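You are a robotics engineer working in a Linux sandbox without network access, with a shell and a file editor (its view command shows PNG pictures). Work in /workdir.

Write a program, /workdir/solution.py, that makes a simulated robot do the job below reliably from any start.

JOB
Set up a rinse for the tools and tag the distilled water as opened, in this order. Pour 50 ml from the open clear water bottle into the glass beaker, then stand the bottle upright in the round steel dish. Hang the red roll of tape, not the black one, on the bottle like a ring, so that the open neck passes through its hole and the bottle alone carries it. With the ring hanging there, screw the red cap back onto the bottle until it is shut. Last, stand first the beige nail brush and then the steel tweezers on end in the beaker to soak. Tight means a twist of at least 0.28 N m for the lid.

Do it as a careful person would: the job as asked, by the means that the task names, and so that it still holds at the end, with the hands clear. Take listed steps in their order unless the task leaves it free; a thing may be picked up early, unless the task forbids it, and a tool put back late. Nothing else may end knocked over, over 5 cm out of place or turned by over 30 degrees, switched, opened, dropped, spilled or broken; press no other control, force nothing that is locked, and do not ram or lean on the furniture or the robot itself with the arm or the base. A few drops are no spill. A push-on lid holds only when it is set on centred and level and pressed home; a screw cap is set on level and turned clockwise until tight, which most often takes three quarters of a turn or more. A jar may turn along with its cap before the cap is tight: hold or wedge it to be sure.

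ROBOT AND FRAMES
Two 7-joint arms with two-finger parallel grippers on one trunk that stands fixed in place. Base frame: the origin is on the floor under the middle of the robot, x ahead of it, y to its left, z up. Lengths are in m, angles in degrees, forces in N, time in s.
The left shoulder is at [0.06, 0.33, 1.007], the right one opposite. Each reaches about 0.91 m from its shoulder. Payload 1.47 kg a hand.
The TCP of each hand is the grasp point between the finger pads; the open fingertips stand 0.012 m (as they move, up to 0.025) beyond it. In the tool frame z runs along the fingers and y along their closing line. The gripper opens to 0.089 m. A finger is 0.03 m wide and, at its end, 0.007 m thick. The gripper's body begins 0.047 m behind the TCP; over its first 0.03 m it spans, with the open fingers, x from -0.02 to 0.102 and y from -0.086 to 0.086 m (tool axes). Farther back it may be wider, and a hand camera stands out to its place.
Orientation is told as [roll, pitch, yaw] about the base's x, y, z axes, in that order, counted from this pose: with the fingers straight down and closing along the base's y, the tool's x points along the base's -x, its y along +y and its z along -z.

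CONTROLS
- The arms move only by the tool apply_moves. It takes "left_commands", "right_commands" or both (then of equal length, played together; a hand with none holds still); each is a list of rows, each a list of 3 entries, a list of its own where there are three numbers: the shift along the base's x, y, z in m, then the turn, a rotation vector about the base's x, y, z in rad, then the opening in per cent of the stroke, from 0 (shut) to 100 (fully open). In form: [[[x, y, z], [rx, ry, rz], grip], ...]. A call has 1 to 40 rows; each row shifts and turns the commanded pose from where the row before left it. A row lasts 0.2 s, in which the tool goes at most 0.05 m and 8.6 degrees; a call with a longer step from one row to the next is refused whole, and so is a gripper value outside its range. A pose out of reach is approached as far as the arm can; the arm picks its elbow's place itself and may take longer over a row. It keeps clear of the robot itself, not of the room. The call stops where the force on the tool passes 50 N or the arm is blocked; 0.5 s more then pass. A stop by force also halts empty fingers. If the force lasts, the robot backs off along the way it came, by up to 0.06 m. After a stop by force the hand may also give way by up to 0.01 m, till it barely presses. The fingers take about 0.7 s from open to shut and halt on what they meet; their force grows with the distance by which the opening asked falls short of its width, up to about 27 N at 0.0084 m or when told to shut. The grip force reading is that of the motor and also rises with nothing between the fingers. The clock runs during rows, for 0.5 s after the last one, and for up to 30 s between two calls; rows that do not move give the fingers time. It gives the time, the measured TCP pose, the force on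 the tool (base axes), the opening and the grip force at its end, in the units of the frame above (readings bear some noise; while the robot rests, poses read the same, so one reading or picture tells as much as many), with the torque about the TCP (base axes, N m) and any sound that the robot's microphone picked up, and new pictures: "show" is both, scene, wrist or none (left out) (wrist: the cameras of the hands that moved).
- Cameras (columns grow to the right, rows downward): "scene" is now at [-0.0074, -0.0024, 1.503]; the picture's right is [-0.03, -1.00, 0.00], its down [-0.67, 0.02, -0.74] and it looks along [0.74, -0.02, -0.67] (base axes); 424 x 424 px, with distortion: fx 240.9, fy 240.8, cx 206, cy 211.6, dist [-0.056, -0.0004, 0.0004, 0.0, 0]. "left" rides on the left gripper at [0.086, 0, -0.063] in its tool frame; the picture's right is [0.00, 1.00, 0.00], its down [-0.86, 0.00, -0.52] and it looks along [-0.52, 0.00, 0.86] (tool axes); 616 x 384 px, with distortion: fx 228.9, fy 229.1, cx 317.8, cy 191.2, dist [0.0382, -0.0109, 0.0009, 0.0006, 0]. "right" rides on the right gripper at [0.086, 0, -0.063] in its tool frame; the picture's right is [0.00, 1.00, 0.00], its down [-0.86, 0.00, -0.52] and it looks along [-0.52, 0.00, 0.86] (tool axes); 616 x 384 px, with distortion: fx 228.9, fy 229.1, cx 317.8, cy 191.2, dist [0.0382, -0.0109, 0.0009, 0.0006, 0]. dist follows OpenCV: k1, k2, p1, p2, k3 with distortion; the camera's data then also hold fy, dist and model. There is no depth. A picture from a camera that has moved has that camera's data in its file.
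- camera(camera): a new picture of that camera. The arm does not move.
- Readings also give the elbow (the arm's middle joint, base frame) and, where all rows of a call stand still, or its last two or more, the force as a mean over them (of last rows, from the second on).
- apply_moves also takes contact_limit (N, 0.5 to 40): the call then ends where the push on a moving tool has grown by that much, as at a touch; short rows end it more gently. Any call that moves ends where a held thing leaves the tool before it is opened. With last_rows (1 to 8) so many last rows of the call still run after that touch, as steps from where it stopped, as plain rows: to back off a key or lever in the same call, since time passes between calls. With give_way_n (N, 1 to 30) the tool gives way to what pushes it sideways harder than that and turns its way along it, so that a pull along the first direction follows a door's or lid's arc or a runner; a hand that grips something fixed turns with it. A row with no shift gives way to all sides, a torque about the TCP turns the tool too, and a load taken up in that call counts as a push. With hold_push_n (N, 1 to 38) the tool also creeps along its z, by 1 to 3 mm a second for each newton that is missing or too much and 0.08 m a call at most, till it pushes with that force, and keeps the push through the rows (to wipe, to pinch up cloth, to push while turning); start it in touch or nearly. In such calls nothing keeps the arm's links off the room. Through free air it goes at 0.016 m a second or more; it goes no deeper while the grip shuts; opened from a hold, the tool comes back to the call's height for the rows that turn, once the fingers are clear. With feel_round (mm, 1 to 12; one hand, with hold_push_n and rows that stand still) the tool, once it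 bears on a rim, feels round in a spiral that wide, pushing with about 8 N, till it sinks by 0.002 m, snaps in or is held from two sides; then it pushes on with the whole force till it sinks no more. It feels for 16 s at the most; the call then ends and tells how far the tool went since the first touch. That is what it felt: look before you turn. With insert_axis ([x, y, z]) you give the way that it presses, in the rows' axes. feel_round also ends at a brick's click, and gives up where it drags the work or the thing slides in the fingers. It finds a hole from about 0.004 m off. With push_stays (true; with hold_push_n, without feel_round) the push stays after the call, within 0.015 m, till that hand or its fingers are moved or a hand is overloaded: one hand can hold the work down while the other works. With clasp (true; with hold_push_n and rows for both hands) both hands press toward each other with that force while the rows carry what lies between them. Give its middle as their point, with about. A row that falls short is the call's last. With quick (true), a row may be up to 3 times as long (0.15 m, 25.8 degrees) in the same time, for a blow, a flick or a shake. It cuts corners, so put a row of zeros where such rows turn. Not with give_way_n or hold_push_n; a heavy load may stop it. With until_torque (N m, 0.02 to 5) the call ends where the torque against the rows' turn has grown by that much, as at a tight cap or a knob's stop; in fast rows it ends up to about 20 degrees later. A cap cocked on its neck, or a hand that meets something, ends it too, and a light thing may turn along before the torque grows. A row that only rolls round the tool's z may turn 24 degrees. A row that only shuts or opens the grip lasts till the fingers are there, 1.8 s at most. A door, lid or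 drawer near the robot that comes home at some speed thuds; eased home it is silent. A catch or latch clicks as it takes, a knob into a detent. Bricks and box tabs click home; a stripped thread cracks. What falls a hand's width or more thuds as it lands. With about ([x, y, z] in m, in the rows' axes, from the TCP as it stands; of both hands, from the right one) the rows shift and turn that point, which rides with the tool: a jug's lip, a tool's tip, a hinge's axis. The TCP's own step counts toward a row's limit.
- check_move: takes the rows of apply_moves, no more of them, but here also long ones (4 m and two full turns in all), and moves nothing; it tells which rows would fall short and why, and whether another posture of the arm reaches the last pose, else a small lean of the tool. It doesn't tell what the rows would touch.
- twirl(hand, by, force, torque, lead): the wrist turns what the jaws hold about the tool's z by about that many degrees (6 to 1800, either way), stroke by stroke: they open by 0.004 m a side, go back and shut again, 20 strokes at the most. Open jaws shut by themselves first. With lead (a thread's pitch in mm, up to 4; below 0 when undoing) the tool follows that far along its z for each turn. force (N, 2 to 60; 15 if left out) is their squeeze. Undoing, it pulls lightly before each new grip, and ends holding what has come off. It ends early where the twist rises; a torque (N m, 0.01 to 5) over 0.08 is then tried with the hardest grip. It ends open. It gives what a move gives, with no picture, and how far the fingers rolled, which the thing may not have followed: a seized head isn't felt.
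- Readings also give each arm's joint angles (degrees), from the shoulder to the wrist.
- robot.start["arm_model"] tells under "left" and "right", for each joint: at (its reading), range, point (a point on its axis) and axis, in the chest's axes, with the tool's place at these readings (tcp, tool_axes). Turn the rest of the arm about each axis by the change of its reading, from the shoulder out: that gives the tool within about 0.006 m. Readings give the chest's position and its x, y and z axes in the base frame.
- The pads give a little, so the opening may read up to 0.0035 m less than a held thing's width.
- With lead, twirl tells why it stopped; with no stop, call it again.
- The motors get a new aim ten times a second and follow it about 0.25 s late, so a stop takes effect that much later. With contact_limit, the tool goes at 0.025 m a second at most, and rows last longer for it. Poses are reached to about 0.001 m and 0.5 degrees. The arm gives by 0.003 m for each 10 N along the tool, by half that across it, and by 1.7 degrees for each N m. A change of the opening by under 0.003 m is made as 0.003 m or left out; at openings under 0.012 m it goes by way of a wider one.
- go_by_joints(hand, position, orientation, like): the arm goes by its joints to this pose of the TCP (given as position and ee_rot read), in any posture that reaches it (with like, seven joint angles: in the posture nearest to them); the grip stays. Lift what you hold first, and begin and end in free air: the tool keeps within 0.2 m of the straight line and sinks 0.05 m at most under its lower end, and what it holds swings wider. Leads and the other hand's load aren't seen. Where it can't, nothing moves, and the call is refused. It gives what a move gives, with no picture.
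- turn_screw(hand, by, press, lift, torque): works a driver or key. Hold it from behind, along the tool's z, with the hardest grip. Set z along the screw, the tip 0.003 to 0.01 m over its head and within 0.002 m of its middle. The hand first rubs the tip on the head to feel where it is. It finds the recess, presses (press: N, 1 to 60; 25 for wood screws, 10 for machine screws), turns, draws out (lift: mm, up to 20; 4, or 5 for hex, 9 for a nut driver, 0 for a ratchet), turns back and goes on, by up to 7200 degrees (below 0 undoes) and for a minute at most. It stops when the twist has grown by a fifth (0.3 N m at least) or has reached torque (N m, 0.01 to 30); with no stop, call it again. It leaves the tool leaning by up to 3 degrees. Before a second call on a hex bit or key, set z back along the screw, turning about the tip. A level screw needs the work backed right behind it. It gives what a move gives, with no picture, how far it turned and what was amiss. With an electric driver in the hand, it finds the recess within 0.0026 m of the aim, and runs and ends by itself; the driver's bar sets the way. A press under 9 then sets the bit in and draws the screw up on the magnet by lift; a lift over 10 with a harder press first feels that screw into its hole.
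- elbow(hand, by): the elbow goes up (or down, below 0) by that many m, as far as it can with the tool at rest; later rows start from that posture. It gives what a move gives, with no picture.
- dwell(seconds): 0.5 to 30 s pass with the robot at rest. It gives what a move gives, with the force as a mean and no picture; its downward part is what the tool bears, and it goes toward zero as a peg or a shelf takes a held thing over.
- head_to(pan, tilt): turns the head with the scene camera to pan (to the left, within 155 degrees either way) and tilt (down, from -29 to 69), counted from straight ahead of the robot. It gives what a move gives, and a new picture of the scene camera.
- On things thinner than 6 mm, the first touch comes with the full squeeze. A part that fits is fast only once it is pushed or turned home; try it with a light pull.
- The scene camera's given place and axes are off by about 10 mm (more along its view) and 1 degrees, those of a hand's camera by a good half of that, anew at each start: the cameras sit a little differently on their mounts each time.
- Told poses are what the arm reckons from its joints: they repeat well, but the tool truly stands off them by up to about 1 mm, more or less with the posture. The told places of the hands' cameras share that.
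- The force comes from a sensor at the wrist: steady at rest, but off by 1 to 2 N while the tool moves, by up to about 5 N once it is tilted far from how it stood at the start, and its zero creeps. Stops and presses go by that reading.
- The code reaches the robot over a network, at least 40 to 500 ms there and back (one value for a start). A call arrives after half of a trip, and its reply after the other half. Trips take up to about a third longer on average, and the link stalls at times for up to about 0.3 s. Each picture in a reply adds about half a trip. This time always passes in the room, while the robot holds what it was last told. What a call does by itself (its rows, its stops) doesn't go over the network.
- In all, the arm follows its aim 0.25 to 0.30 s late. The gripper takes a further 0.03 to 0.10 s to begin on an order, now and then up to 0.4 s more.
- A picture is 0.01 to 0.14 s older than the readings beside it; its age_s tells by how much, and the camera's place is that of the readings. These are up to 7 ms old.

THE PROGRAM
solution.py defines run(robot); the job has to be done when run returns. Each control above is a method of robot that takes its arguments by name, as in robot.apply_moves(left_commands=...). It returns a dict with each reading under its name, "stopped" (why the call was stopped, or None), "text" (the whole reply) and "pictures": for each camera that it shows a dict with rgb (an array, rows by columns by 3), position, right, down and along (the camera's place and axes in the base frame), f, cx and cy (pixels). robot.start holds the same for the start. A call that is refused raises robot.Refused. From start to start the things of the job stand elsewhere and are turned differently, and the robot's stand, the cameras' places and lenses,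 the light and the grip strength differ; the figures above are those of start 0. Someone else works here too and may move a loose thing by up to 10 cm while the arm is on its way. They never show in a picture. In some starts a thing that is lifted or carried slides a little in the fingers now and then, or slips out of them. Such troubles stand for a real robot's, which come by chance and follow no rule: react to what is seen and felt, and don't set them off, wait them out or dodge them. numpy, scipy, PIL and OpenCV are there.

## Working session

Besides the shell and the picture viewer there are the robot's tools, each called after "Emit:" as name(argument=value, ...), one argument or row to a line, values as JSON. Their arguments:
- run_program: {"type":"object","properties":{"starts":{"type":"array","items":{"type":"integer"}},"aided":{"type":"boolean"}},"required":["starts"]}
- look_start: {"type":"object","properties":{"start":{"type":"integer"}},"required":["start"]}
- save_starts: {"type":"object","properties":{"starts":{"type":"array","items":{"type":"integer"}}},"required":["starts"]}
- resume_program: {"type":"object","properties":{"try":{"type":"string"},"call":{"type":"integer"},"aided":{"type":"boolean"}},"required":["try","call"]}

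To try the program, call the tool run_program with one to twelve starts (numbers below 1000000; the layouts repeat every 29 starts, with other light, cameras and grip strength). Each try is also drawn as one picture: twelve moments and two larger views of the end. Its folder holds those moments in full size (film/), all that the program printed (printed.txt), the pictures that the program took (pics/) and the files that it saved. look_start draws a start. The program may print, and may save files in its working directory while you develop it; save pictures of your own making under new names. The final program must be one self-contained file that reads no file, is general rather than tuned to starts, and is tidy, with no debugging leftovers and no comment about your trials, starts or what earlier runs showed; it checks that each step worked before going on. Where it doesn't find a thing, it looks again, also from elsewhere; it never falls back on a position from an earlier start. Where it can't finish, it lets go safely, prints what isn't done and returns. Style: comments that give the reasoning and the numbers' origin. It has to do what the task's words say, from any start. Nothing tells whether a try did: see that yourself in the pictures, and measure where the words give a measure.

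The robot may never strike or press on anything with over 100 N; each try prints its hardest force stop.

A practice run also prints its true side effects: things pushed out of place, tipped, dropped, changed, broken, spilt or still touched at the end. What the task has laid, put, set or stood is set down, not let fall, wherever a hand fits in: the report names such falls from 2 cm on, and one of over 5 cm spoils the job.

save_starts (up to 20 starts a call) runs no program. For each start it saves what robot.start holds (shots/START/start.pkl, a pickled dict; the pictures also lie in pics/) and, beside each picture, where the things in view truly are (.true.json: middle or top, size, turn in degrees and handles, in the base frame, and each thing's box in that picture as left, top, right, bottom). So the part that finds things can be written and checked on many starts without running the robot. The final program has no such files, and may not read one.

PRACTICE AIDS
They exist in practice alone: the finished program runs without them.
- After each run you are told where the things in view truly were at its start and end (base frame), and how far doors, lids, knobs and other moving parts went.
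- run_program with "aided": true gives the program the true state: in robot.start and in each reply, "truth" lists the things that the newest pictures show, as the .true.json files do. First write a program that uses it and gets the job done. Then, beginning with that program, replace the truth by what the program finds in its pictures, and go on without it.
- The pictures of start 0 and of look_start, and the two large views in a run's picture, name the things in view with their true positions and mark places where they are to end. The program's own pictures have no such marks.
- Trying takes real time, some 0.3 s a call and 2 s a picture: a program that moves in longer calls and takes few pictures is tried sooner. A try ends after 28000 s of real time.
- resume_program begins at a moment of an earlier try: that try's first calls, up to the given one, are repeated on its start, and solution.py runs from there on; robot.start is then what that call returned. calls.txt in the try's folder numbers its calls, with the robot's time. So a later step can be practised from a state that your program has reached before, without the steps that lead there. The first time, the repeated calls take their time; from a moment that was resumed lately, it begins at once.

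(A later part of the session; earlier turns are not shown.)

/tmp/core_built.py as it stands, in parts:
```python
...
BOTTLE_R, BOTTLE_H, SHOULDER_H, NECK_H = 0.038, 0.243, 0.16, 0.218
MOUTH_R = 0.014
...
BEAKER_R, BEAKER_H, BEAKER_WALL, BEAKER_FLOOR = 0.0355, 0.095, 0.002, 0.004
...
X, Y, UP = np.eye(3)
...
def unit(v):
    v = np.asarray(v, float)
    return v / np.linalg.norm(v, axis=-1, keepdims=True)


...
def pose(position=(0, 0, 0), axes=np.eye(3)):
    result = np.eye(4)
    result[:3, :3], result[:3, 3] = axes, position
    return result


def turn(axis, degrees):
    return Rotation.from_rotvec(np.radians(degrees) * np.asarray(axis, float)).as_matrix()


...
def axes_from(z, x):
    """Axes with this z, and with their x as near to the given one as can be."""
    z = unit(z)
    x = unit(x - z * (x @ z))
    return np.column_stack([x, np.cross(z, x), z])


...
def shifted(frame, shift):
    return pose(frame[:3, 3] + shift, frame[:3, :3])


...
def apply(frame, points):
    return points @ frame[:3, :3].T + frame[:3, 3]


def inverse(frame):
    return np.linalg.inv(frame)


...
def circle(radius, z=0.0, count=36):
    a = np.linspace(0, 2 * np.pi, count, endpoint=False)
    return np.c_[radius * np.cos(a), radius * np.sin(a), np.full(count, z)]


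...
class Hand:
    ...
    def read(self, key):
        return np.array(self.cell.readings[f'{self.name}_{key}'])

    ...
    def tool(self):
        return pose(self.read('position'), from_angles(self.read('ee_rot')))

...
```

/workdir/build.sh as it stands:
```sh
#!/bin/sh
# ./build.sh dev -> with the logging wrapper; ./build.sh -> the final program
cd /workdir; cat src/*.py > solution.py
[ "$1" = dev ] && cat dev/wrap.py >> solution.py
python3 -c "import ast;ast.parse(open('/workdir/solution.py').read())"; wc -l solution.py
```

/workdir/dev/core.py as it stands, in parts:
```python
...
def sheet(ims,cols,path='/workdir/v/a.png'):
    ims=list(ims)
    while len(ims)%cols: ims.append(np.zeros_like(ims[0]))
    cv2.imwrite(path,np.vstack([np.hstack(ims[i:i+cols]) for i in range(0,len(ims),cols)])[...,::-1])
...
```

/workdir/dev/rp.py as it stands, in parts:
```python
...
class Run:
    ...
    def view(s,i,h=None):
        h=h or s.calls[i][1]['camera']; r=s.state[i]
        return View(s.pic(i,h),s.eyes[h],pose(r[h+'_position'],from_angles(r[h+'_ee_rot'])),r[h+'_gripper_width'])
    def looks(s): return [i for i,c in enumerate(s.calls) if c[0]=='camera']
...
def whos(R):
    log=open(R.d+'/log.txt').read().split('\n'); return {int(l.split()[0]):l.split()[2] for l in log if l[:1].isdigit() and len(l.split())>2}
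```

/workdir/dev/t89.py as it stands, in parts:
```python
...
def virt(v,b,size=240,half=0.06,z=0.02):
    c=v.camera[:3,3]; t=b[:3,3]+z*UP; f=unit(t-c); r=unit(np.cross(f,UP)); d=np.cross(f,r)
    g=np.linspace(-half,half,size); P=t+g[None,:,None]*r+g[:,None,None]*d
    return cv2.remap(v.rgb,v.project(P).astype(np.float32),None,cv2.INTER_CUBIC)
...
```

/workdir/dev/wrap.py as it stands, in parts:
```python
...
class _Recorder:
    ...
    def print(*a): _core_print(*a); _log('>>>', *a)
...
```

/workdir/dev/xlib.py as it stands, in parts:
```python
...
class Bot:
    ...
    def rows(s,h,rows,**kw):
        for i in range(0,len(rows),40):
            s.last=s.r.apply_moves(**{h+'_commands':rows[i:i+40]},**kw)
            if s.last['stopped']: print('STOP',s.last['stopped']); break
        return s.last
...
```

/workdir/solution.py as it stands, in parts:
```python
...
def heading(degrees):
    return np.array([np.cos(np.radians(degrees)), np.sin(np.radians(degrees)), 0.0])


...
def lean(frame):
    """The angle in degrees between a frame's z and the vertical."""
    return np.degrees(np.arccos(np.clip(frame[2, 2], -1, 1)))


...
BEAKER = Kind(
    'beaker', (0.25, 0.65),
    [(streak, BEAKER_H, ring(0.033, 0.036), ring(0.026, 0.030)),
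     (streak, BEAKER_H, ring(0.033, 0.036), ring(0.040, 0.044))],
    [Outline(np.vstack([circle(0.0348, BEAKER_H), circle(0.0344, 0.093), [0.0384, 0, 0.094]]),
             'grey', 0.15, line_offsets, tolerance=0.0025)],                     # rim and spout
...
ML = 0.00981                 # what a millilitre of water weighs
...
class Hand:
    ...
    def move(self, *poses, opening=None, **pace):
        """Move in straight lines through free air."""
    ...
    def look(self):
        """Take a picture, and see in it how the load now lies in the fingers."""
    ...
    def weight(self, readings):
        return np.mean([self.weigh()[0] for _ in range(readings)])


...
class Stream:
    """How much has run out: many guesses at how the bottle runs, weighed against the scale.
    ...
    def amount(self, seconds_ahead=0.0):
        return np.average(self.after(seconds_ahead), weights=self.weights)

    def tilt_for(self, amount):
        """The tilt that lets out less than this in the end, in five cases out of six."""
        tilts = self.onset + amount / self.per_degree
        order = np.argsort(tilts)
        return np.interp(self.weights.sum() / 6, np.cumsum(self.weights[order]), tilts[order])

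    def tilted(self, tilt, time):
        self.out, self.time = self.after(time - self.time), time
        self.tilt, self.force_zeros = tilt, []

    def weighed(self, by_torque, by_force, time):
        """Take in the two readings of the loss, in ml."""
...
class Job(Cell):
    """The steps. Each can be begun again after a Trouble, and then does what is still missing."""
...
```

View /workdir/v/a.png

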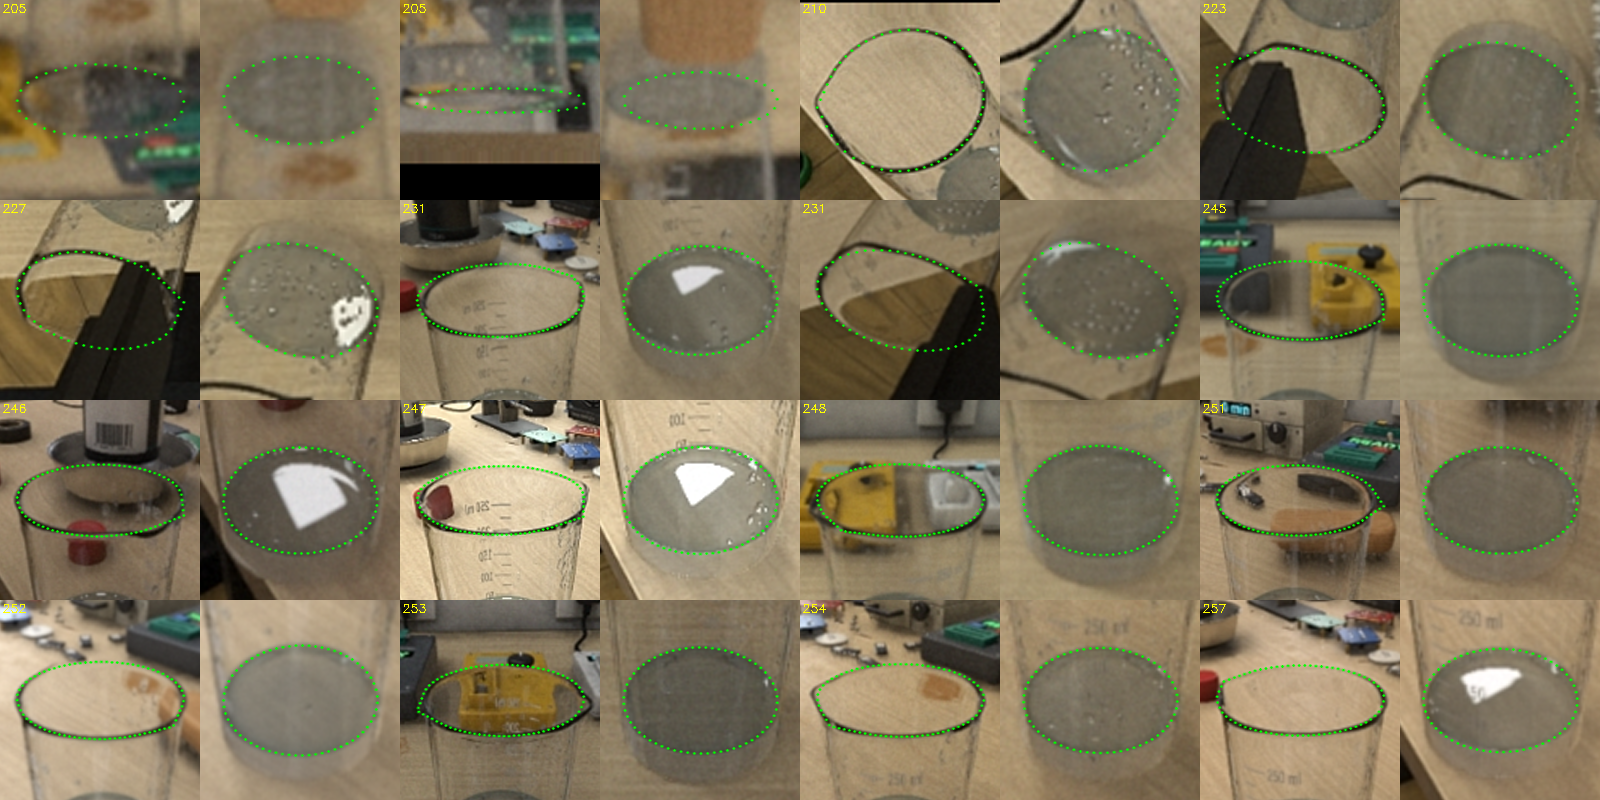

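```bash
cd /workdir && sed -n 1,215p src/e_hand.py
```

```text
# ----------------------------------------------------------------------------------- the hands

LEVER = 0.155                # from the wrist's sensor to the TCP
ML = 0.00981                 # what a millilitre of water weighs


def rows_through(poses, opening, step=0.04, degrees=7.5):
    """Rows for straight moves through the poses. Each move begins and ends at half speed."""
    rows = []
    for a, b in zip(poses, poses[1:]):
        shift, spin = difference(a, b)
        count = int(np.ceil(max(np.linalg.norm(shift) / step,
                                np.degrees(np.linalg.norm(spin)) / degrees, 1e-6)))
        shares = np.r_[0.5, np.ones(count - 1), 0.5] / count if count > 1 else [1.0]
        rows += [[(share * shift).tolist(), (share * spin).tolist(), opening / STROKE * 100]
                 for share in shares]
    return rows


class Hand:
    """One arm with its gripper and its camera, and what it holds."""

    def __init__(self, cell, name):
        self.cell, self.name = cell, name
        self.arm, self.eye = Arm(cell.readings, name), Eye()
        self.opening = STROKE    # as last asked for
        self.holds = None        # the kind of thing that it carries
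        self.grasp = None        # that thing's pose in tool axes
        self.way_out = []        # the poses that lead back from close work into free air

    def read(self, key):
        return np.array(self.cell.readings[f'{self.name}_{key}'])

    @property
    def tool(self):
        return pose(self.read('position'), from_angles(self.read('ee_rot')))

    @property
    def width(self):
        return float(self.read('gripper_width'))

    @property
    def posture(self):
        return np.radians(self.read('joint angles'))

    @property
    def thing(self):
        return self.tool @ self.grasp

    @property
    def load(self):
        return placed(self.grasp, np.array(self.holds.spheres)) if self.holds else NO_SPHERES

    @property
    def spheres(self):
        """All of the arm, without its load."""
        return np.vstack([placed(self.tool, np.vstack([PALM, finger_spheres(self.width)])),
                          self.arm.links(self.posture)])

    def carrying(self, place):
        """The tool's pose that puts the held thing in this place."""
        return place @ inverse(self.grasp)

    def leg(self, tool, near=()):
        return Leg(tool, self.width if self.holds else self.opening, self.load, near)

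    def upright(self, axis, azimuth):
        """Axes for the held thing: upright, and turned to give a tool axis this bearing."""
        return turn(UP, azimuth - bearing(inverse(self.grasp)[:3, axis]))

    def command(self, control, **arguments):
        """Call a control that moves the arm, and see that the load is still there afterwards."""
        reply = self.cell.call(control, **arguments)
        grip = GRIPS.get(self.holds)
        if grip and self.width < max(0.4 * grip.width, grip.width - 2 * grip.tolerance):
            self.cell.slipped(self)
        return reply

    def play(self, rows, **options):
        """Play rows, 40 to a call. Returns why they were stopped, or None."""
        for first in range(0, len(rows), 40):
            reply = self.command('apply_moves', **{f'{self.name}_commands': rows[first:first + 40]},
                                 **options)
            if reply['stopped']:
                return reply['stopped']
        return None

    def move(self, *poses, opening=None, **pace):
        """Move in straight lines through free air."""
        if opening is not None:
            self.opening = opening
        poses = poses or [self.tool]
        stopped = self.play(rows_through([self.tool, *poses], self.opening, **pace))
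        shift, spin = difference(self.tool, poses[-1])
        if stopped or np.linalg.norm(shift) > 0.008 or np.linalg.norm(spin) > 0.06:
            raise Trouble(f'the {self.name} hand did not get there: {stopped or "out of reach"}')

    def touch(self, target, force=2, step=0.002):
        """Move toward a pose until something pushes back. Returns how far short that was."""
        way = unit(difference(self.tool, target)[0])
        self.play(rows_through([self.tool, target], self.opening, step), contact_limit=force)
        return difference(self.tool, target)[0] @ way

    def can_reach(self, poses):
        rows = rows_through([self.tool, *poses], self.opening, step=9, degrees=360)
        try:
            reply = self.cell.call('check_move', **{f'{self.name}_commands': rows})
        except Refusal:
            return False
        return f'{self.name} hand would fall short' not in reply

    def seize(self, kind):
        """Shut the fingers, and make sure by their width that they have the thing."""
        self.move(opening=0)
        if abs(self.width - GRIPS[kind].width) > GRIPS[kind].tolerance:
            found = self.width
            self.move(opening=GRIPS[kind].opening)
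            raise Trouble(f'the fingers shut to {found * 1000:.0f} mm, not on the {kind.name}')

    def release(self, opening):
        self.holds = None
        self.move(opening=opening)

    def back_out(self):
        poses, self.way_out = self.way_out, []
        if poses:
            self.move(*poses, step=0.025, degrees=5)

    def view(self, reply):
        return View(reply['pictures'][self.name], self.eye, self.tool, self.width)

    def look(self):
        """Take a picture, and see in it how the load now lies in the fingers."""
        view = self.view(self.cell.call('camera', camera=self.name))
        if self.holds and self.holds.outlines:
            # Between two flat pads a thing can only slide, and turn about their closing line. A
            # turn can look much like a slide, and of the bottle too little shows to fit it anew
            # each time: so the simpler guess wins unless another fits clearly better.
            guise = self.cell.guise(self.holds)
            fits = [(fit(looks, [view], self.thing, np.array([slide, slide / 5, slide, 0, pitch, 0]),
                         self.tool @ pose(0.012 * UP), slack=0.008), bonus)
                    for looks in (BRUSH_ON_SIDE if guise in BRUSH_ON_SIDE else [guise])
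                    for slide, pitch, bonus in ((0, 0, 0.35 * (self.holds is BOTTLE)),
                                                (0.005, 0, 0.2), (0.005, 0.1, 0))]
            (place, support), _ = max(fits, key=lambda f: f[0][1] + f[1])
            if support > 0.4:
                self.grasp = inverse(self.tool) @ place
        return view

    def weigh(self):
        """Two readings of the load in N, for a level tool: by the torque and by the force.

        The torque about the wrist's sensor scatters by 0.04 N, but keeps its zero. The mean force
        scatters by only 0.012 N, but its zero jumps by some 0.15 N whenever the arm moves.
        """
        self.command('dwell', seconds=0.5)
        along = self.tool[:3, 2]
        torque = self.read('torque') + np.cross(LEVER * along, self.read('ft_force'))
        return np.array([torque @ np.cross(UP, along) / LEVER, -self.read('mean force')[2]])

    def weight(self, readings):
        return np.mean([self.weigh()[0] for _ in range(readings)])


@dataclass
class Grip:
    """How a kind of thing is taken."""
    opening: float           # of the fingers on their way to it
    width: float             # what they read once shut on it: its size less the pads' give
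    tolerance: float
    stages: tuple            # where the hand stops to look: (back along the tool, up)
    lift: float = 0.055      # enough to clear the clutter


GRIPS = {BOTTLE: Grip(STROKE, 0.0704, 0.005, ((0.11, 0.13), (0.09, 0.04), (0.06, 0)), 0.12),
         TAPE: Grip(STROKE, 0.061, 0.004, ((0.13, 0), (0.035, 0))),
         CAP: Grip(0.06, 0.0346, 0.003, ((0.13, 0), (0.035, 0))),
         NAIL_BRUSH: Grip(0.06, 0.036, 0.003, ((0.09, 0.06), (0.04, 0.01))),
         STEEL_TWEEZERS: Grip(0.03, 0.0045, 0.003, ((0.07, 0.05), (0.02, 0.01)))}
GRASP_H = 0.14               # on the bottle, high enough for the camera to see its collar


def side_grasps(height, best):
    return [(abs(azimuth - best) / 100, pose(height * UP, axes_from(heading(azimuth), UP)))
            for azimuth in range(-30, 91, 10)]


def top_grasps(kind, clearance):
    height = tip_reach(GRIPS[kind].width) + clearance
    return [(0, pose(height * UP, from_angles([0, 0, yaw]))) for yaw in range(0, 360, 15)]


def end_grasp(kind, length, end, tilt, camera, depth, clearance):
    """A grasp on one end of a lying tool, tilted so that the hand stays out of the beaker.

    The fingertips reach `depth` along the tool. With camera = 1 the camera faces its free end.
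    """
    inward, (cos, sin, _) = -end * X, heading(tilt)
    axes = axes_from(cos * inward - sin * UP, camera * (sin * inward + cos * UP))
    corners = np.array([[x, 0, tip_reach(GRIPS[kind].width)] for x in (-0.015, 0.015)]) @ axes.T
    return pose((depth - length / 2 - (corners @ inward).max()) * inward
                + (clearance - corners[:, 2].min()) * UP, axes)


def rough_grasps(kind):
    """Grasps from all sides, good enough to carry a thing a short way."""
    if kind is BOTTLE:
        return side_grasps(GRASP_H, 30)
    if kind.long:
        frames = [pose(x * X, turn(X, roll)) for x in (-0.03, 0, 0.025) for roll in (0, -20, 20)]
    else:
        frames = [pose(axes=turn(UP, yaw)) for yaw in range(0, 180, 20)]
    clearances, grasps = (0.001,) if kind is STEEL_TWEEZERS else (0.002, TWEEZERS[2] + 0.004), []
    for frame, tilt, camera, clearance in product(frames, range(50, 131, 20), (1, -1), clearances):
```

```bash
cd /workdir/dev && export OMP_NUM_THREADS=1 OPENBLAS_NUM_THREADS=1 && cat > t94.py <<'E'
from rp import *
R=Run('023_start6'); v=R.view(81); cam=inverse(v.tool)@v.told; K=v.lens
def proj(P,tool):
    p=apply(inverse(tool@cam),P)@K.T; return p[:,:2]/p[:,2:]
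grasp=inverse(pose(0.14*UP,axes_from(X,UP)))
hs=np.linspace(0,BOTTLE_H,50); rs=np.interp(hs,[SHOULDER_H,NECK_H],[BOTTLE_R,0.018]); body=np.vstack([circle(r,h,40) for r,h in zip(rs,hs)])
def spout(tilt):
    roll=turn(X,tilt); h=np.interp(tilt,[0,45,70,80,90],[.27,.19,.06,.035,.022]); lip=(BEAKER_H+h)*UP+0.005*Y
    return pose(lip-roll@(BOTTLE_H*UP-MOUTH_R*Y),roll)@inverse(grasp)
B=np.vstack([circle(.038,BEAKER_H,30),circle(.036,0,30),circle(.036,.025,30)])
res=[]
for tilt in (70,60,50):
  res=[]
  for back,left,up,pitch in product(np.arange(.06,.22,.02),np.arange(-.08,.09,.02),np.arange(-.08,.09,.02),(0,10,20)):
    t=shifted(spout(tilt),np.array([-back,left,up])); t=t@pose(axes=turn(X,-pitch))
    if t[2,2]>0.01: t=t@pose(axes=turn(X,2*pitch))
    P=apply(t@grasp,body)
    if P[:,2].min()<0.06: continue
    bp=proj(P[apply(inverse(t@cam),P)[:,2]>.01],t); q=proj(B,t)
    edge=min(q[:,0].min(),616-q[:,0].max(),q[:,1].min(),384-q[:,1].max())
    gap=min(x-bp[abs(bp[:,1]-y)<8,0].max(initial=0) for x,y in q)
    c=(t@cam)[:3,3]-0.019*UP; el=np.degrees(np.arcsin(unit(c)[2])); d=np.linalg.norm(c)
    sens=np.linalg.norm(proj(np.array([[0,0,.019]]),t)-proj(np.array([[0,0,.020]]),t))
    if min(edge,gap)>18 and el<48: res.append((sens,tilt,back,left,up,pitch,edge,gap,el,d,P[:,2].min(),*proj(np.array([[0,0,.019]]),t)[0]))
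  print(np.array(sorted(res)[::-1][:8])); print(np.array(sorted([r for r in res if r[5]==0])[::-1][:8]))
E
python3 t94.py
```

```text
[[  0.93  70.     0.16   0.     0.04   0.    20.74  23.24  39.41   0.29   0.09 513.59 103.58]
 [  0.87  70.     0.16  -0.02   0.06   0.    39.8   22.94  42.48   0.3    0.11 514.17 130.99]
 [  0.86  70.     0.14  -0.04   0.08   0.    20.35  31.29  47.75   0.3    0.13 529.89 163.29]
 [  0.85  70.     0.18   0.     0.06   0.    33.32  30.41  39.92   0.32   0.11 514.66 106.91]
 [  0.84  70.     0.16  -0.02   0.08   0.    22.82  37.99  45.15   0.32   0.13 529.88 137.77]
 [  0.82  70.     0.18   0.     0.08   0.    25.09  44.15  42.56   0.33   0.13 529.87 113.84]
 [  0.82  70.     0.18  -0.02   0.06   0.    58.28  18.67  40.05   0.32   0.11 500.32 125.46]
 [  0.81  70.     0.16  -0.04   0.08   0.    43.16  24.14  45.08   0.32   0.13 514.69 155.35]]
[[  0.93  70.     0.16   0.     0.04   0.    20.74  23.24  39.41   0.29   0.09 513.59 103.58]
 [  0.87  70.     0.16  -0.02   0.06   0.    39.8   22.94  42.48   0.3    0.11 514.17 130.99]
 [  0.86  70.     0.14  -0.04   0.08   0.    20.35  31.29  47.75   0.3    0.13 529.89 163.29]
 [  0.85  70.     0.18   0.     0.06   0.    33.32  30.41  39.92   0.32   0.11 514.66 106.91]
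 [  0.84  70.     0.16  -0.02   0.08   0.    22.82  37.99  45.15   0.32   0.13 529.88 137.77]
 [  0.82  70.     0.18   0.     0.08   0.    25.09  44.15  42.56   0.33   0.13 529.87 113.84]
 [  0.82  70.     0.18  -0.02   0.06   0.    58.28  18.67  40.05   0.32   0.11 500.32 125.46]
 [  0.81  70.     0.16  -0.04   0.08   0.    43.16  24.14  45.08   0.32   0.13 514.69 155.35]]
[[  0.87  60.     0.14   0.     0.     0.    39.15  18.38  43.3    0.28   0.06 511.13 146.41]
 [  0.85  60.     0.16   0.02   0.     0.    32.73  28.95  40.28   0.3    0.06 514.35 121.97]
 [  0.82  60.     0.14   0.     0.02   0.    25.42  32.91  46.12   0.3    0.08 524.69 156.45]
 [  0.81  60.     0.16   0.02   0.02   0.    25.09  42.1   43.08   0.31   0.08 527.35 132.21]
 [  0.8   60.     0.18   0.02   0.     0.    34.43  23.91  37.97   0.31   0.06 500.22 116.98]
 [  0.79  60.     0.18   0.04   0.02   0.    24.    50.77  40.23   0.33   0.08 529.82 109.66]
 [  0.78  60.     0.16   0.     0.02   0.    47.91  24.94  43.47   0.31   0.08 509.64 148.88]
 [  0.77  60.     0.18   0.02   0.02   0.    46.76  34.61  40.73   0.33   0.08 512.61 126.61]]
[[  0.87  60.     0.14   0.     0.     0.    39.15  18.38  43.3    0.28   0.06 511.13 146.41]
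 [  0.85  60.     0.16   0.02   0.     0.    32.73  28.95  40.28   0.3    0.06 514.35 121.97]
 [  0.82  60.     0.14   0.     0.02   0.    25.42  32.91  46.12   0.3    0.08 524.69 156.45]
 [  0.81  60.     0.16   0.02   0.02   0.    25.09  42.1   43.08   0.31   0.08 527.35 132.21]
 [  0.8   60.     0.18   0.02   0.     0.    34.43  23.91  37.97   0.31   0.06 500.22 116.98]
 [  0.79  60.     0.18   0.04   0.02   0.    24.    50.77  40.23   0.33   0.08 529.82 109.66]
 [  0.78  60.     0.16   0.     0.02   0.    47.91  24.94  43.47   0.31   0.08 509.64 148.88]
 [  0.77  60.     0.18   0.02   0.02   0.    46.76  34.61  40.73   0.33   0.08 512.61 126.61]]
[[  0.74  50.     0.14   0.02  -0.02   0.    40.38  32.73  46.73   0.3    0.06 516.11 177.47]
 [  0.73  50.     0.16   0.04  -0.02   0.    37.71  44.59  43.56   0.32   0.06 520.79 155.51]
 [  0.72  50.     0.18   0.06  -0.02   0.    35.25  55.12  40.64   0.34   0.06 525.12 135.17]
 [  0.71  50.     0.2    0.08  -0.02   0.    31.84  62.94  37.97   0.36   0.06 529.14 116.29]
 [  0.71  50.     0.16   0.02  -0.02   0.    60.25  27.24  44.17   0.32   0.06 502.36 168.81]
 [  0.7   50.     0.18   0.04  -0.02   0.    56.99  38.45  41.3    0.34   0.06 507.22 148.63]
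 [  0.69  50.     0.16   0.04   0.     0.    29.71  53.89  46.04   0.34   0.08 529.54 166.72]
 [  0.69  50.     0.2    0.06  -0.02   0.    51.09  48.46  38.65   0.36   0.06 511.74 129.84]]
[[  0.74  50.     0.14   0.02  -0.02   0.    40.38  32.73  46.73   0.3    0.06 516.11 177.47]
 [  0.73  50.     0.16   0.04  -0.02   0.    37.71  44.59  43.56   0.32   0.06 520.79 155.51]
 [  0.72  50.     0.18   0.06  -0.02   0.    35.25  55.12  40.64   0.34   0.06 525.12 135.17]
 [  0.71  50.     0.2    0.08  -0.02   0.    31.84  62.94  37.97   0.36   0.06 529.14 116.29]
 [  0.71  50.     0.16   0.02  -0.02   0.    60.25  27.24  44.17   0.32   0.06 502.36 168.81]
 [  0.7   50.     0.18   0.04  -0.02   0.    56.99  38.45  41.3    0.34   0.06 507.22 148.63]
 [  0.69  50.     0.16   0.04   0.     0.    29.71  53.89  46.04   0.34   0.08 529.54 166.72]
 [  0.69  50.     0.2    0.06  -0.02   0.    51.09  48.46  38.65   0.36   0.06 511.74 129.84]]
```

```bash
cd /workdir && cat > dev/e_gauge2.py <<'E'

# ---- experiment: creep up to the first drop, with pictures of the water's level
def _gauge(self, azimuth, rest, label):
    h = self.right
    aside = shifted(self.spout(azimuth, 70, True), -0.08 * heading(azimuth))
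    h.move(self.spout(azimuth, 80), self.spout(azimuth, 70), step=0.02, degrees=4)
    h.move(aside, step=0.025)
    h.look(); h.look()
    print('LOOK', label)
    h.move(self.spout(azimuth, 70), self.spout(azimuth, 80), self.spout(azimuth, rest), step=0.02, degrees=3)
def _let_run2(self, azimuth, rest, onset):
    hand = self.right
    print('GAUGE', self.places[BEAKER][:3, 3].round(5).tolist()); print('ONSET', round(onset, 2))
    _gauge(self, azimuth, rest, 'empty')
    full = hand.weight(12)
    stream = Stream(onset, self.readings['t'])
    def tilt_to(tilt):
        hand.move(self.spout(azimuth, tilt), degrees=3)
        stream.tilted(lean(hand.thing), self.readings['t'] - 0.3)
    def weigh():
        stream.weighed(*(full - hand.weigh()) / ML, self.readings['t'])
    def dip(tilt):
        tilt_to(tilt); a, t = stream.tilt, stream.time; tilt_to(rest)
        d = stream.time - t; w = (full - hand.weight(3)) / ML
        _gauge(self, azimuth, rest, f'dip {tilt:.2f} {a:.2f} {d:.2f} {w:.1f} {stream.amount():.1f}')
    for off in (-0.8, -0.4, 0, 0.4, 0.8, 0.8):
        dip(onset + off)
    while stream.amount(1.4) < 42:
        tilt = stream.tilt_for(min(49, stream.amount() + 35)); readings = len(stream.force_zeros)
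        if stream.tilt < rest + 1 or (readings >= 4 and tilt > stream.tilt + 0.15) or readings >= 12:
            tilt_to(max(tilt, stream.tilt + 0.15))
        else:
            weigh()
    tilt_to(rest)
    for _ in range(8): weigh()
    w = (full - hand.weight(8)) / ML
    _gauge(self, azimuth, rest, f'bulk 0 0 0 {w:.1f} {stream.amount():.1f}')
    for head in (14, 14):
        dip(np.average(stream.onset + (stream.out + head) / stream.per_degree, weights=stream.weights))
    raise SystemExit
Job.let_run = _let_run2
_r = _core_run
def _core_run(robot):
    try: _r(robot)
    except SystemExit: pass
E
./build.sh dev; cat dev/e_gauge2.py >> solution.py
```

```text
2281 solution.py
```

Emit:
run_program(
  starts=[12,13,14,15],
)

```text
start 12: the program ran to its end; ended at 265 s after 162 calls; force stops 0; side effects: bottle tipped; bottle is still touched; picture: runs/024_start12/film.png
truly, at the start (base frame, m): distilled water bottle middle [0.626, 0.013, 0.871], turned -165.0 degrees; lab beaker middle [0.688, -0.101, 0.797], turned -8.0 degrees; parts dish top [0.665, 0.27, 0.764], turned -90.0 degrees; insulating tape middle [0.638, 0.423, 0.759], turned 56.0 degrees; nail brush middle [0.525, -0.089, 0.767], turned 72.0 degrees; beaker top [0.69, -0.101, 0.754], turned -8.0 degrees; tweezers middle [0.562, -0.231, 0.754], turned 94.0 degrees
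truly, at the end (base frame, m): distilled water bottle middle [0.593, -0.02, 0.879], turned -131.0 degrees; lab beaker middle [0.688, -0.101, 0.797], turned -8.0 degrees; parts dish top [0.665, 0.27, 0.764], turned -90.0 degrees; insulating tape middle [0.638, 0.423, 0.759], turned 56.0 degrees; nail brush middle [0.525, -0.089, 0.767], turned 72.0 degrees; beaker top [0.69, -0.101, 0.754], turned -8.0 degrees; tweezers middle [0.562, -0.231, 0.754], turned 94.0 degrees; memory chip middle [0.779, 0.061, 0.753], turned -102.0 degrees; lid middle [0.57, 0.17, 0.761], turned -90.0 degrees; memory chip middle [0.784, 0.112, 0.753], turned -66.0 degrees; memory chip middle [0.822, 0.088, 0.753], turned -128.0 degrees; copy socket jaw middle [0.869, -0.023, 0.79], slid to 0.0 (shut 0.0, open 0.005); solder wick middle [0.795, 0.164, 0.754], turned -115.0 degrees; memory chip middle [0.866, 0.066, 0.753], turned -27.0 degrees; write button middle [0.896, -0.039, 0.784], slid to -0.0 (shut 0.0, open 0.003); check button middle [0.896, -0.001, 0.784], slid to -0.0 (shut 0.0, open 0.003)
truly, parts that move: copy socket lever turns from 0 (shut) to 80 (open) degrees: 0 at the start, 0 to 0 on the way, 0 at the end; tester dial turns from 0 (shut) to 180 (open) degrees: 0 at the start, 0 to 0 on the way, 0 at the end; copy socket jaw slides from 0 (shut) to 5 (open) mm: 0 at the start, 0 to 0 on the way, 0 at the end; write button slides from 0 (shut) to 3 (open) mm: -0 at the start, -0 to -0 on the way, -0 at the end; tester bay spring slides from 0 (shut) to 4 (open) mm: -0 at the start, -0 to -0 on the way, -0 at the end; check button slides from 0 (shut) to 3 (open) mm: -0 at the start, -0 to -0 on the way, -0 at the end
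GAUGE [0.69033, -0.1001, 0.75]
ONSET 91.87
LOOK empty
LOOK dip 91.07 90.80 1.00 6.2 0.1
LOOK dip 91.47 91.60 0.90 5.4 0.6
LOOK dip 91.87 91.90 1.30 5.2 2.1
LOOK dip 92.27 92.10 1.40 9.2 4.2
LOOK dip 92.67 92.80 1.40 14.1 10.1
LOOK dip 92.67 92.50 1.30 11.5 12.2
LOOK bulk 0 0 0 37.9 41.9
LOOK dip 93.58 93.30 1.30 46.7 43.0
LOOK dip 93.62 93.70 1.40 49.2 46.9

start 13: the program ran to its end; ended at 272 s after 162 calls; force stops 0; side effects: bottle tipped; bottle is still touched; picture: runs/024_start13/film.png
truly, at the start (base frame, m): distilled water bottle middle [0.71, 0.019, 0.871], turned 171.0 degrees; lab beaker middle [0.678, -0.155, 0.797], turned 162.0 degrees; parts dish top [0.665, 0.22, 0.764], turned -90.0 degrees; insulating tape middle [0.576, 0.344, 0.759], turned -79.0 degrees; nail brush middle [0.584, -0.398, 0.767], turned -17.0 degrees; beaker top [0.676, -0.154, 0.754], turned 162.0 degrees; tweezers middle [0.581, -0.123, 0.754], turned -81.0 degrees; lid middle [0.57, 0.12, 0.761], turned -90.0 degrees
truly, at the end (base frame, m): distilled water bottle middle [0.579, -0.075, 0.877], turned -132.0 degrees; lab beaker middle [0.678, -0.155, 0.797], turned 162.0 degrees; parts dish top [0.665, 0.22, 0.764], turned -90.0 degrees; insulating tape middle [0.576, 0.344, 0.759], turned -79.0 degrees; nail brush middle [0.584, -0.398, 0.767], turned -17.0 degrees; beaker top [0.676, -0.154, 0.754], turned 162.0 degrees; tweezers middle [0.581, -0.123, 0.754], turned -81.0 degrees; lid middle [0.57, 0.12, 0.761], turned -90.0 degrees; memory chip middle [0.784, 0.062, 0.753], turned -66.0 degrees; memory chip middle [0.822, 0.038, 0.753], turned -128.0 degrees; copy socket jaw middle [0.869, -0.073, 0.79], slid to 0.0 (shut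 0.0, open 0.005); solder wick middle [0.795, 0.114, 0.754], turned -115.0 degrees; memory chip middle [0.866, 0.016, 0.753], turned -27.0 degrees; write button middle [0.896, -0.089, 0.784], slid to -0.0 (shut 0.0, open 0.003); check button middle [0.896, -0.051, 0.784], slid to -0.0 (shut 0.0, open 0.003); battery tester middle [0.875, -0.212, 0.769], turned -90.0 degrees
truly, parts that move: soldering station switch turns from 0 (shut) to 44 (open) degrees: -0 at the start, -0 to -0 on the way, -0 at the end; copy socket jaw slides from 0 (shut) to 5 (open) mm: 0 at the start, 0 to 0 on the way, 0 at the end; tester dial turns from 0 (shut) to 180 (open) degrees: 0 at the start, 0 to 0 on the way, 0 at the end; tester bay spring slides from 0 (shut) to 4 (open) mm: -0 at the start, -0 to -0 on the way, -0 at the end; check button slides from 0 (shut) to 3 (open) mm: -0 at the start, -0 to -0 on the way, -0 at the end; write button slides from 0 (shut) to 3 (open) mm: -0 at the start, -0 to -0 on the way, -0 at the end; copy socket lever turns from 0 (shut) to 80 (open) degrees: 0 at the start, 0 to 0 on the way, 0 at the end; eraser timer dial turns from 0 (shut) to 270 (open) degrees: 0 at the start, 0 to 0 on the way, 0 at the end
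GAUGE [0.67748, -0.15402, 0.75]
ONSET 91.7
LOOK empty
LOOK dip 90.90 90.81 1.00 0.6 0.1
LOOK dip 91.30 91.21 1.00 3.7 0.5
LOOK dip 91.70 91.71 1.40 -1.0 2.1
LOOK dip 92.10 92.11 1.30 2.5 5.0
LOOK dip 92.50 92.31 1.40 6.6 8.5
LOOK dip 92.50 92.41 1.40 0.2 11.7
LOOK bulk 0 0 0 45.2 44.2
LOOK dip 94.16 94.21 1.40 49.1 48.7
LOOK dip 94.30 94.21 1.50 57.2 52.1

start 14: the program ran to its end; ended at 241 s after 168 calls; force stops 0; side effects: bottle tipped; bottle is still touched; picture: runs/024_start14/film.png
truly, at the start (base frame, m): distilled water bottle middle [0.642, 0.099, 0.871], turned -175.0 degrees; lab beaker middle [0.527, 0.069, 0.797], turned 91.0 degrees; parts dish top [0.665, 0.27, 0.764], turned -90.0 degrees; insulating tape middle [0.53, 0.361, 0.759], turned -23.0 degrees; nail brush middle [0.651, -0.319, 0.767], turned 36.0 degrees; tweezers middle [0.69, -0.01, 0.754], turned 0.0 degrees
truly, at the end (base frame, m): distilled water bottle middle [0.403, 0.092, 0.876], turned -102.0 degrees; lab beaker middle [0.527, 0.069, 0.797], turned 91.0 degrees; parts dish top [0.665, 0.27, 0.764], turned -90.0 degrees; insulating tape middle [0.53, 0.361, 0.759], turned -23.0 degrees; nail brush middle [0.651, -0.319, 0.767], turned 36.0 degrees; beaker top [0.527, 0.071, 0.754], turned 91.0 degrees; tweezers middle [0.69, -0.01, 0.754], turned 0.0 degrees; lid middle [0.57, 0.17, 0.761], turned -90.0 degrees; steel parts dish middle [0.665, 0.27, 0.771], turned -90.0 degrees; insulating tape middle [0.625, 0.51, 0.759], turned -90.0 degrees; solder wick middle [0.795, 0.165, 0.754], turned -115.0 degrees; soldering iron middle [0.822, 0.472, 0.788], turned -90.0 degrees; memory chip middle [0.822, 0.088, 0.753], turned -128.0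 degrees; circuit board middle [0.806, 0.228, 0.76], turned -114.0 degrees; iron stand middle [0.822, 0.468, 0.773], turned -90.0 degrees; circuit board middle [0.806, 0.318, 0.76], turned -86.0 degrees
truly, parts that move: tester dial turns from 0 (shut) to 180 (open) degrees: 0 at the start, 0 to 0 on the way, 0 at the end; copy socket jaw slides from 0 (shut) to 5 (open) mm: 0 at the start, 0 to 0 on the way, 0 at the end; check button slides from 0 (shut) to 3 (open) mm: -0 at the start, -0 to -0 on the way, -0 at the end; write button slides from 0 (shut) to 3 (open) mm: -0 at the start, -0 to -0 on the way, -0 at the end; eraser timer dial turns from 0 (shut) to 270 (open) degrees: 0 at the start, 0 to 0 on the way, 0 at the end
GAUGE [0.52563, 0.07281, 0.75]
ONSET 91.98
LOOK empty
LOOK dip 91.18 91.00 0.80 -0.8 0.1
LOOK dip 91.58 91.60 0.90 -2.6 0.5
LOOK dip 91.98 91.90 0.80 -0.1 1.3
LOOK dip 92.38 92.30 1.20 -2.5 3.8
LOOK dip 92.78 92.90 1.20 2.8 9.0
LOOK dip 92.78 92.80 1.30 4.4 12.6
LOOK bulk 0 0 0 45.1 43.3
LOOK dip 94.36 94.60 1.20 57.5 48.2
LOOK dip 94.55 94.40 1.20 62.4 50.6

start 15: the program ran to its end; ended at 275 s after 158 calls; force stops 0; side effects: bottle tipped; bottle is still touched; picture: runs/024_start15/film.png
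truly, at the start (base frame, m): distilled water bottle middle [0.707, 0.027, 0.871], turned -83.0 degrees; lab beaker middle [0.543, -0.035, 0.797], turned 165.0 degrees; parts dish top [0.591, 0.358, 0.764], turned 177.0 degrees; insulating tape middle [0.536, 0.626, 0.759], turned 53.0 degrees; nail brush middle [0.724, -0.266, 0.767], turned 19.0 degrees; tweezers middle [0.563, -0.223, 0.754], turned 17.0 degrees; lid middle [0.57, 0.17, 0.761], turned -90.0 degrees
truly, at the end (base frame, m): distilled water bottle middle [0.417, -0.012, 0.877], turned -99.0 degrees; lab beaker middle [0.543, -0.035, 0.797], turned 165.0 degrees; parts dish top [0.591, 0.358, 0.764], turned 177.0 degrees; insulating tape middle [0.536, 0.626, 0.759], turned 53.0 degrees; nail brush middle [0.724, -0.266, 0.767], turned 19.0 degrees; tweezers middle [0.563, -0.223, 0.754], turned 17.0 degrees; lid middle [0.57, 0.17, 0.761], turned -90.0 degrees; memory chip middle [0.779, 0.061, 0.753], turned -102.0 degrees; memory chip middle [0.784, 0.112, 0.753], turned -66.0 degrees; insulating tape middle [0.625, 0.51, 0.759], turned -90.0 degrees; steel parts dish middle [0.591, 0.358, 0.771], turned 177.0 degrees; memory chip middle [0.822, 0.088, 0.753], turned -128.0 degrees; solder wick middle [0.795, 0.165, 0.754], turned -115.0 degrees; copy socket jaw middle [0.869, -0.023, 0.79], slid to 0.0 (shut 0.0, open 0.005); memory chip middle [0.866, 0.066, 0.753], turned -27.0 degrees
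truly, parts that move: tester dial turns from 0 (shut) to 180 (open) degrees: 0 at the start, 0 to 0 on the way, 0 at the end; copy socket jaw slides from 0 (shut) to 5 (open) mm: 0 at the start, 0 to 0 on the way, 0 at the end; write button slides from 0 (shut) to 3 (open) mm: -0 at the start, -0 to -0 on the way, -0 at the end; check button slides from 0 (shut) to 3 (open) mm: -0 at the start, -0 to -0 on the way, -0 at the end; copy socket lever turns from 0 (shut) to 80 (open) degrees: 0 at the start, 0 to 0 on the way, 0 at the end; eraser timer dial turns from 0 (shut) to 270 (open) degrees: 0 at the start, 0 to 0 on the way, 0 at the end
GAUGE [0.53985, -0.035, 0.75]
ONSET 91.72
LOOK empty
LOOK dip 90.92 90.79 1.10 5.4 0.1
LOOK dip 91.32 90.89 1.10 -0.5 0.2
LOOK dip 91.72 91.39 1.00 -2.1 0.8
LOOK dip 92.12 92.29 1.50 7.0 5.5
LOOK dip 92.52 92.09 1.50 4.2 7.5
LOOK dip 92.52 92.59 1.50 9.0 12.4
LOOK bulk 0 0 0 44.9 44.6
LOOK dip 93.35 93.29 1.40 45.4 48.1
LOOK dip 93.48 93.29 1.40 49.6 50.6
```

```bash
cd /workdir/dev && export OMP_NUM_THREADS=1 OPENBLAS_NUM_THREADS=1 && cat > t95.py <<'E'
from rp import *
from t89 import virt
import re,sys
def load(name):
    R=Run(name); W=whos(R); L=[i for i in R.looks() if '_gauge' in W[i]]
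    txt=open(R.d+'/printed.txt').read(); b=pose(eval(re.search(r'GAUGE (.*)',txt).group(1)))
    return R,b,L,re.findall(r'LOOK (.*)',txt)
if __name__=='__main__':
  ims=[]
  for n in sys.argv[1:]:
    R,b,L,lab=load(n); rows=[[],[]]
    for i,l in zip(L[::2],lab):
        v=R.view(i); a=virt(v,b,150,0.05,0.012); v.rgb=np.dstack([np.clip(128+v.redness*1200,0,255).astype(np.uint8)]*3)
        rows[0].append(a); rows[1].append(virt(v,b,150,0.05,0.012))
    ims+=rows[0]+rows[1]
  sheet(ims,10)
  sheet([Run(n).view(load(n)[2][-1]).rgb for n in sys.argv[1:]],2,'/workdir/v/b.png')
E
python3 t95.py 024_start1{2,3,4,5}
```

```text
(no output)
```

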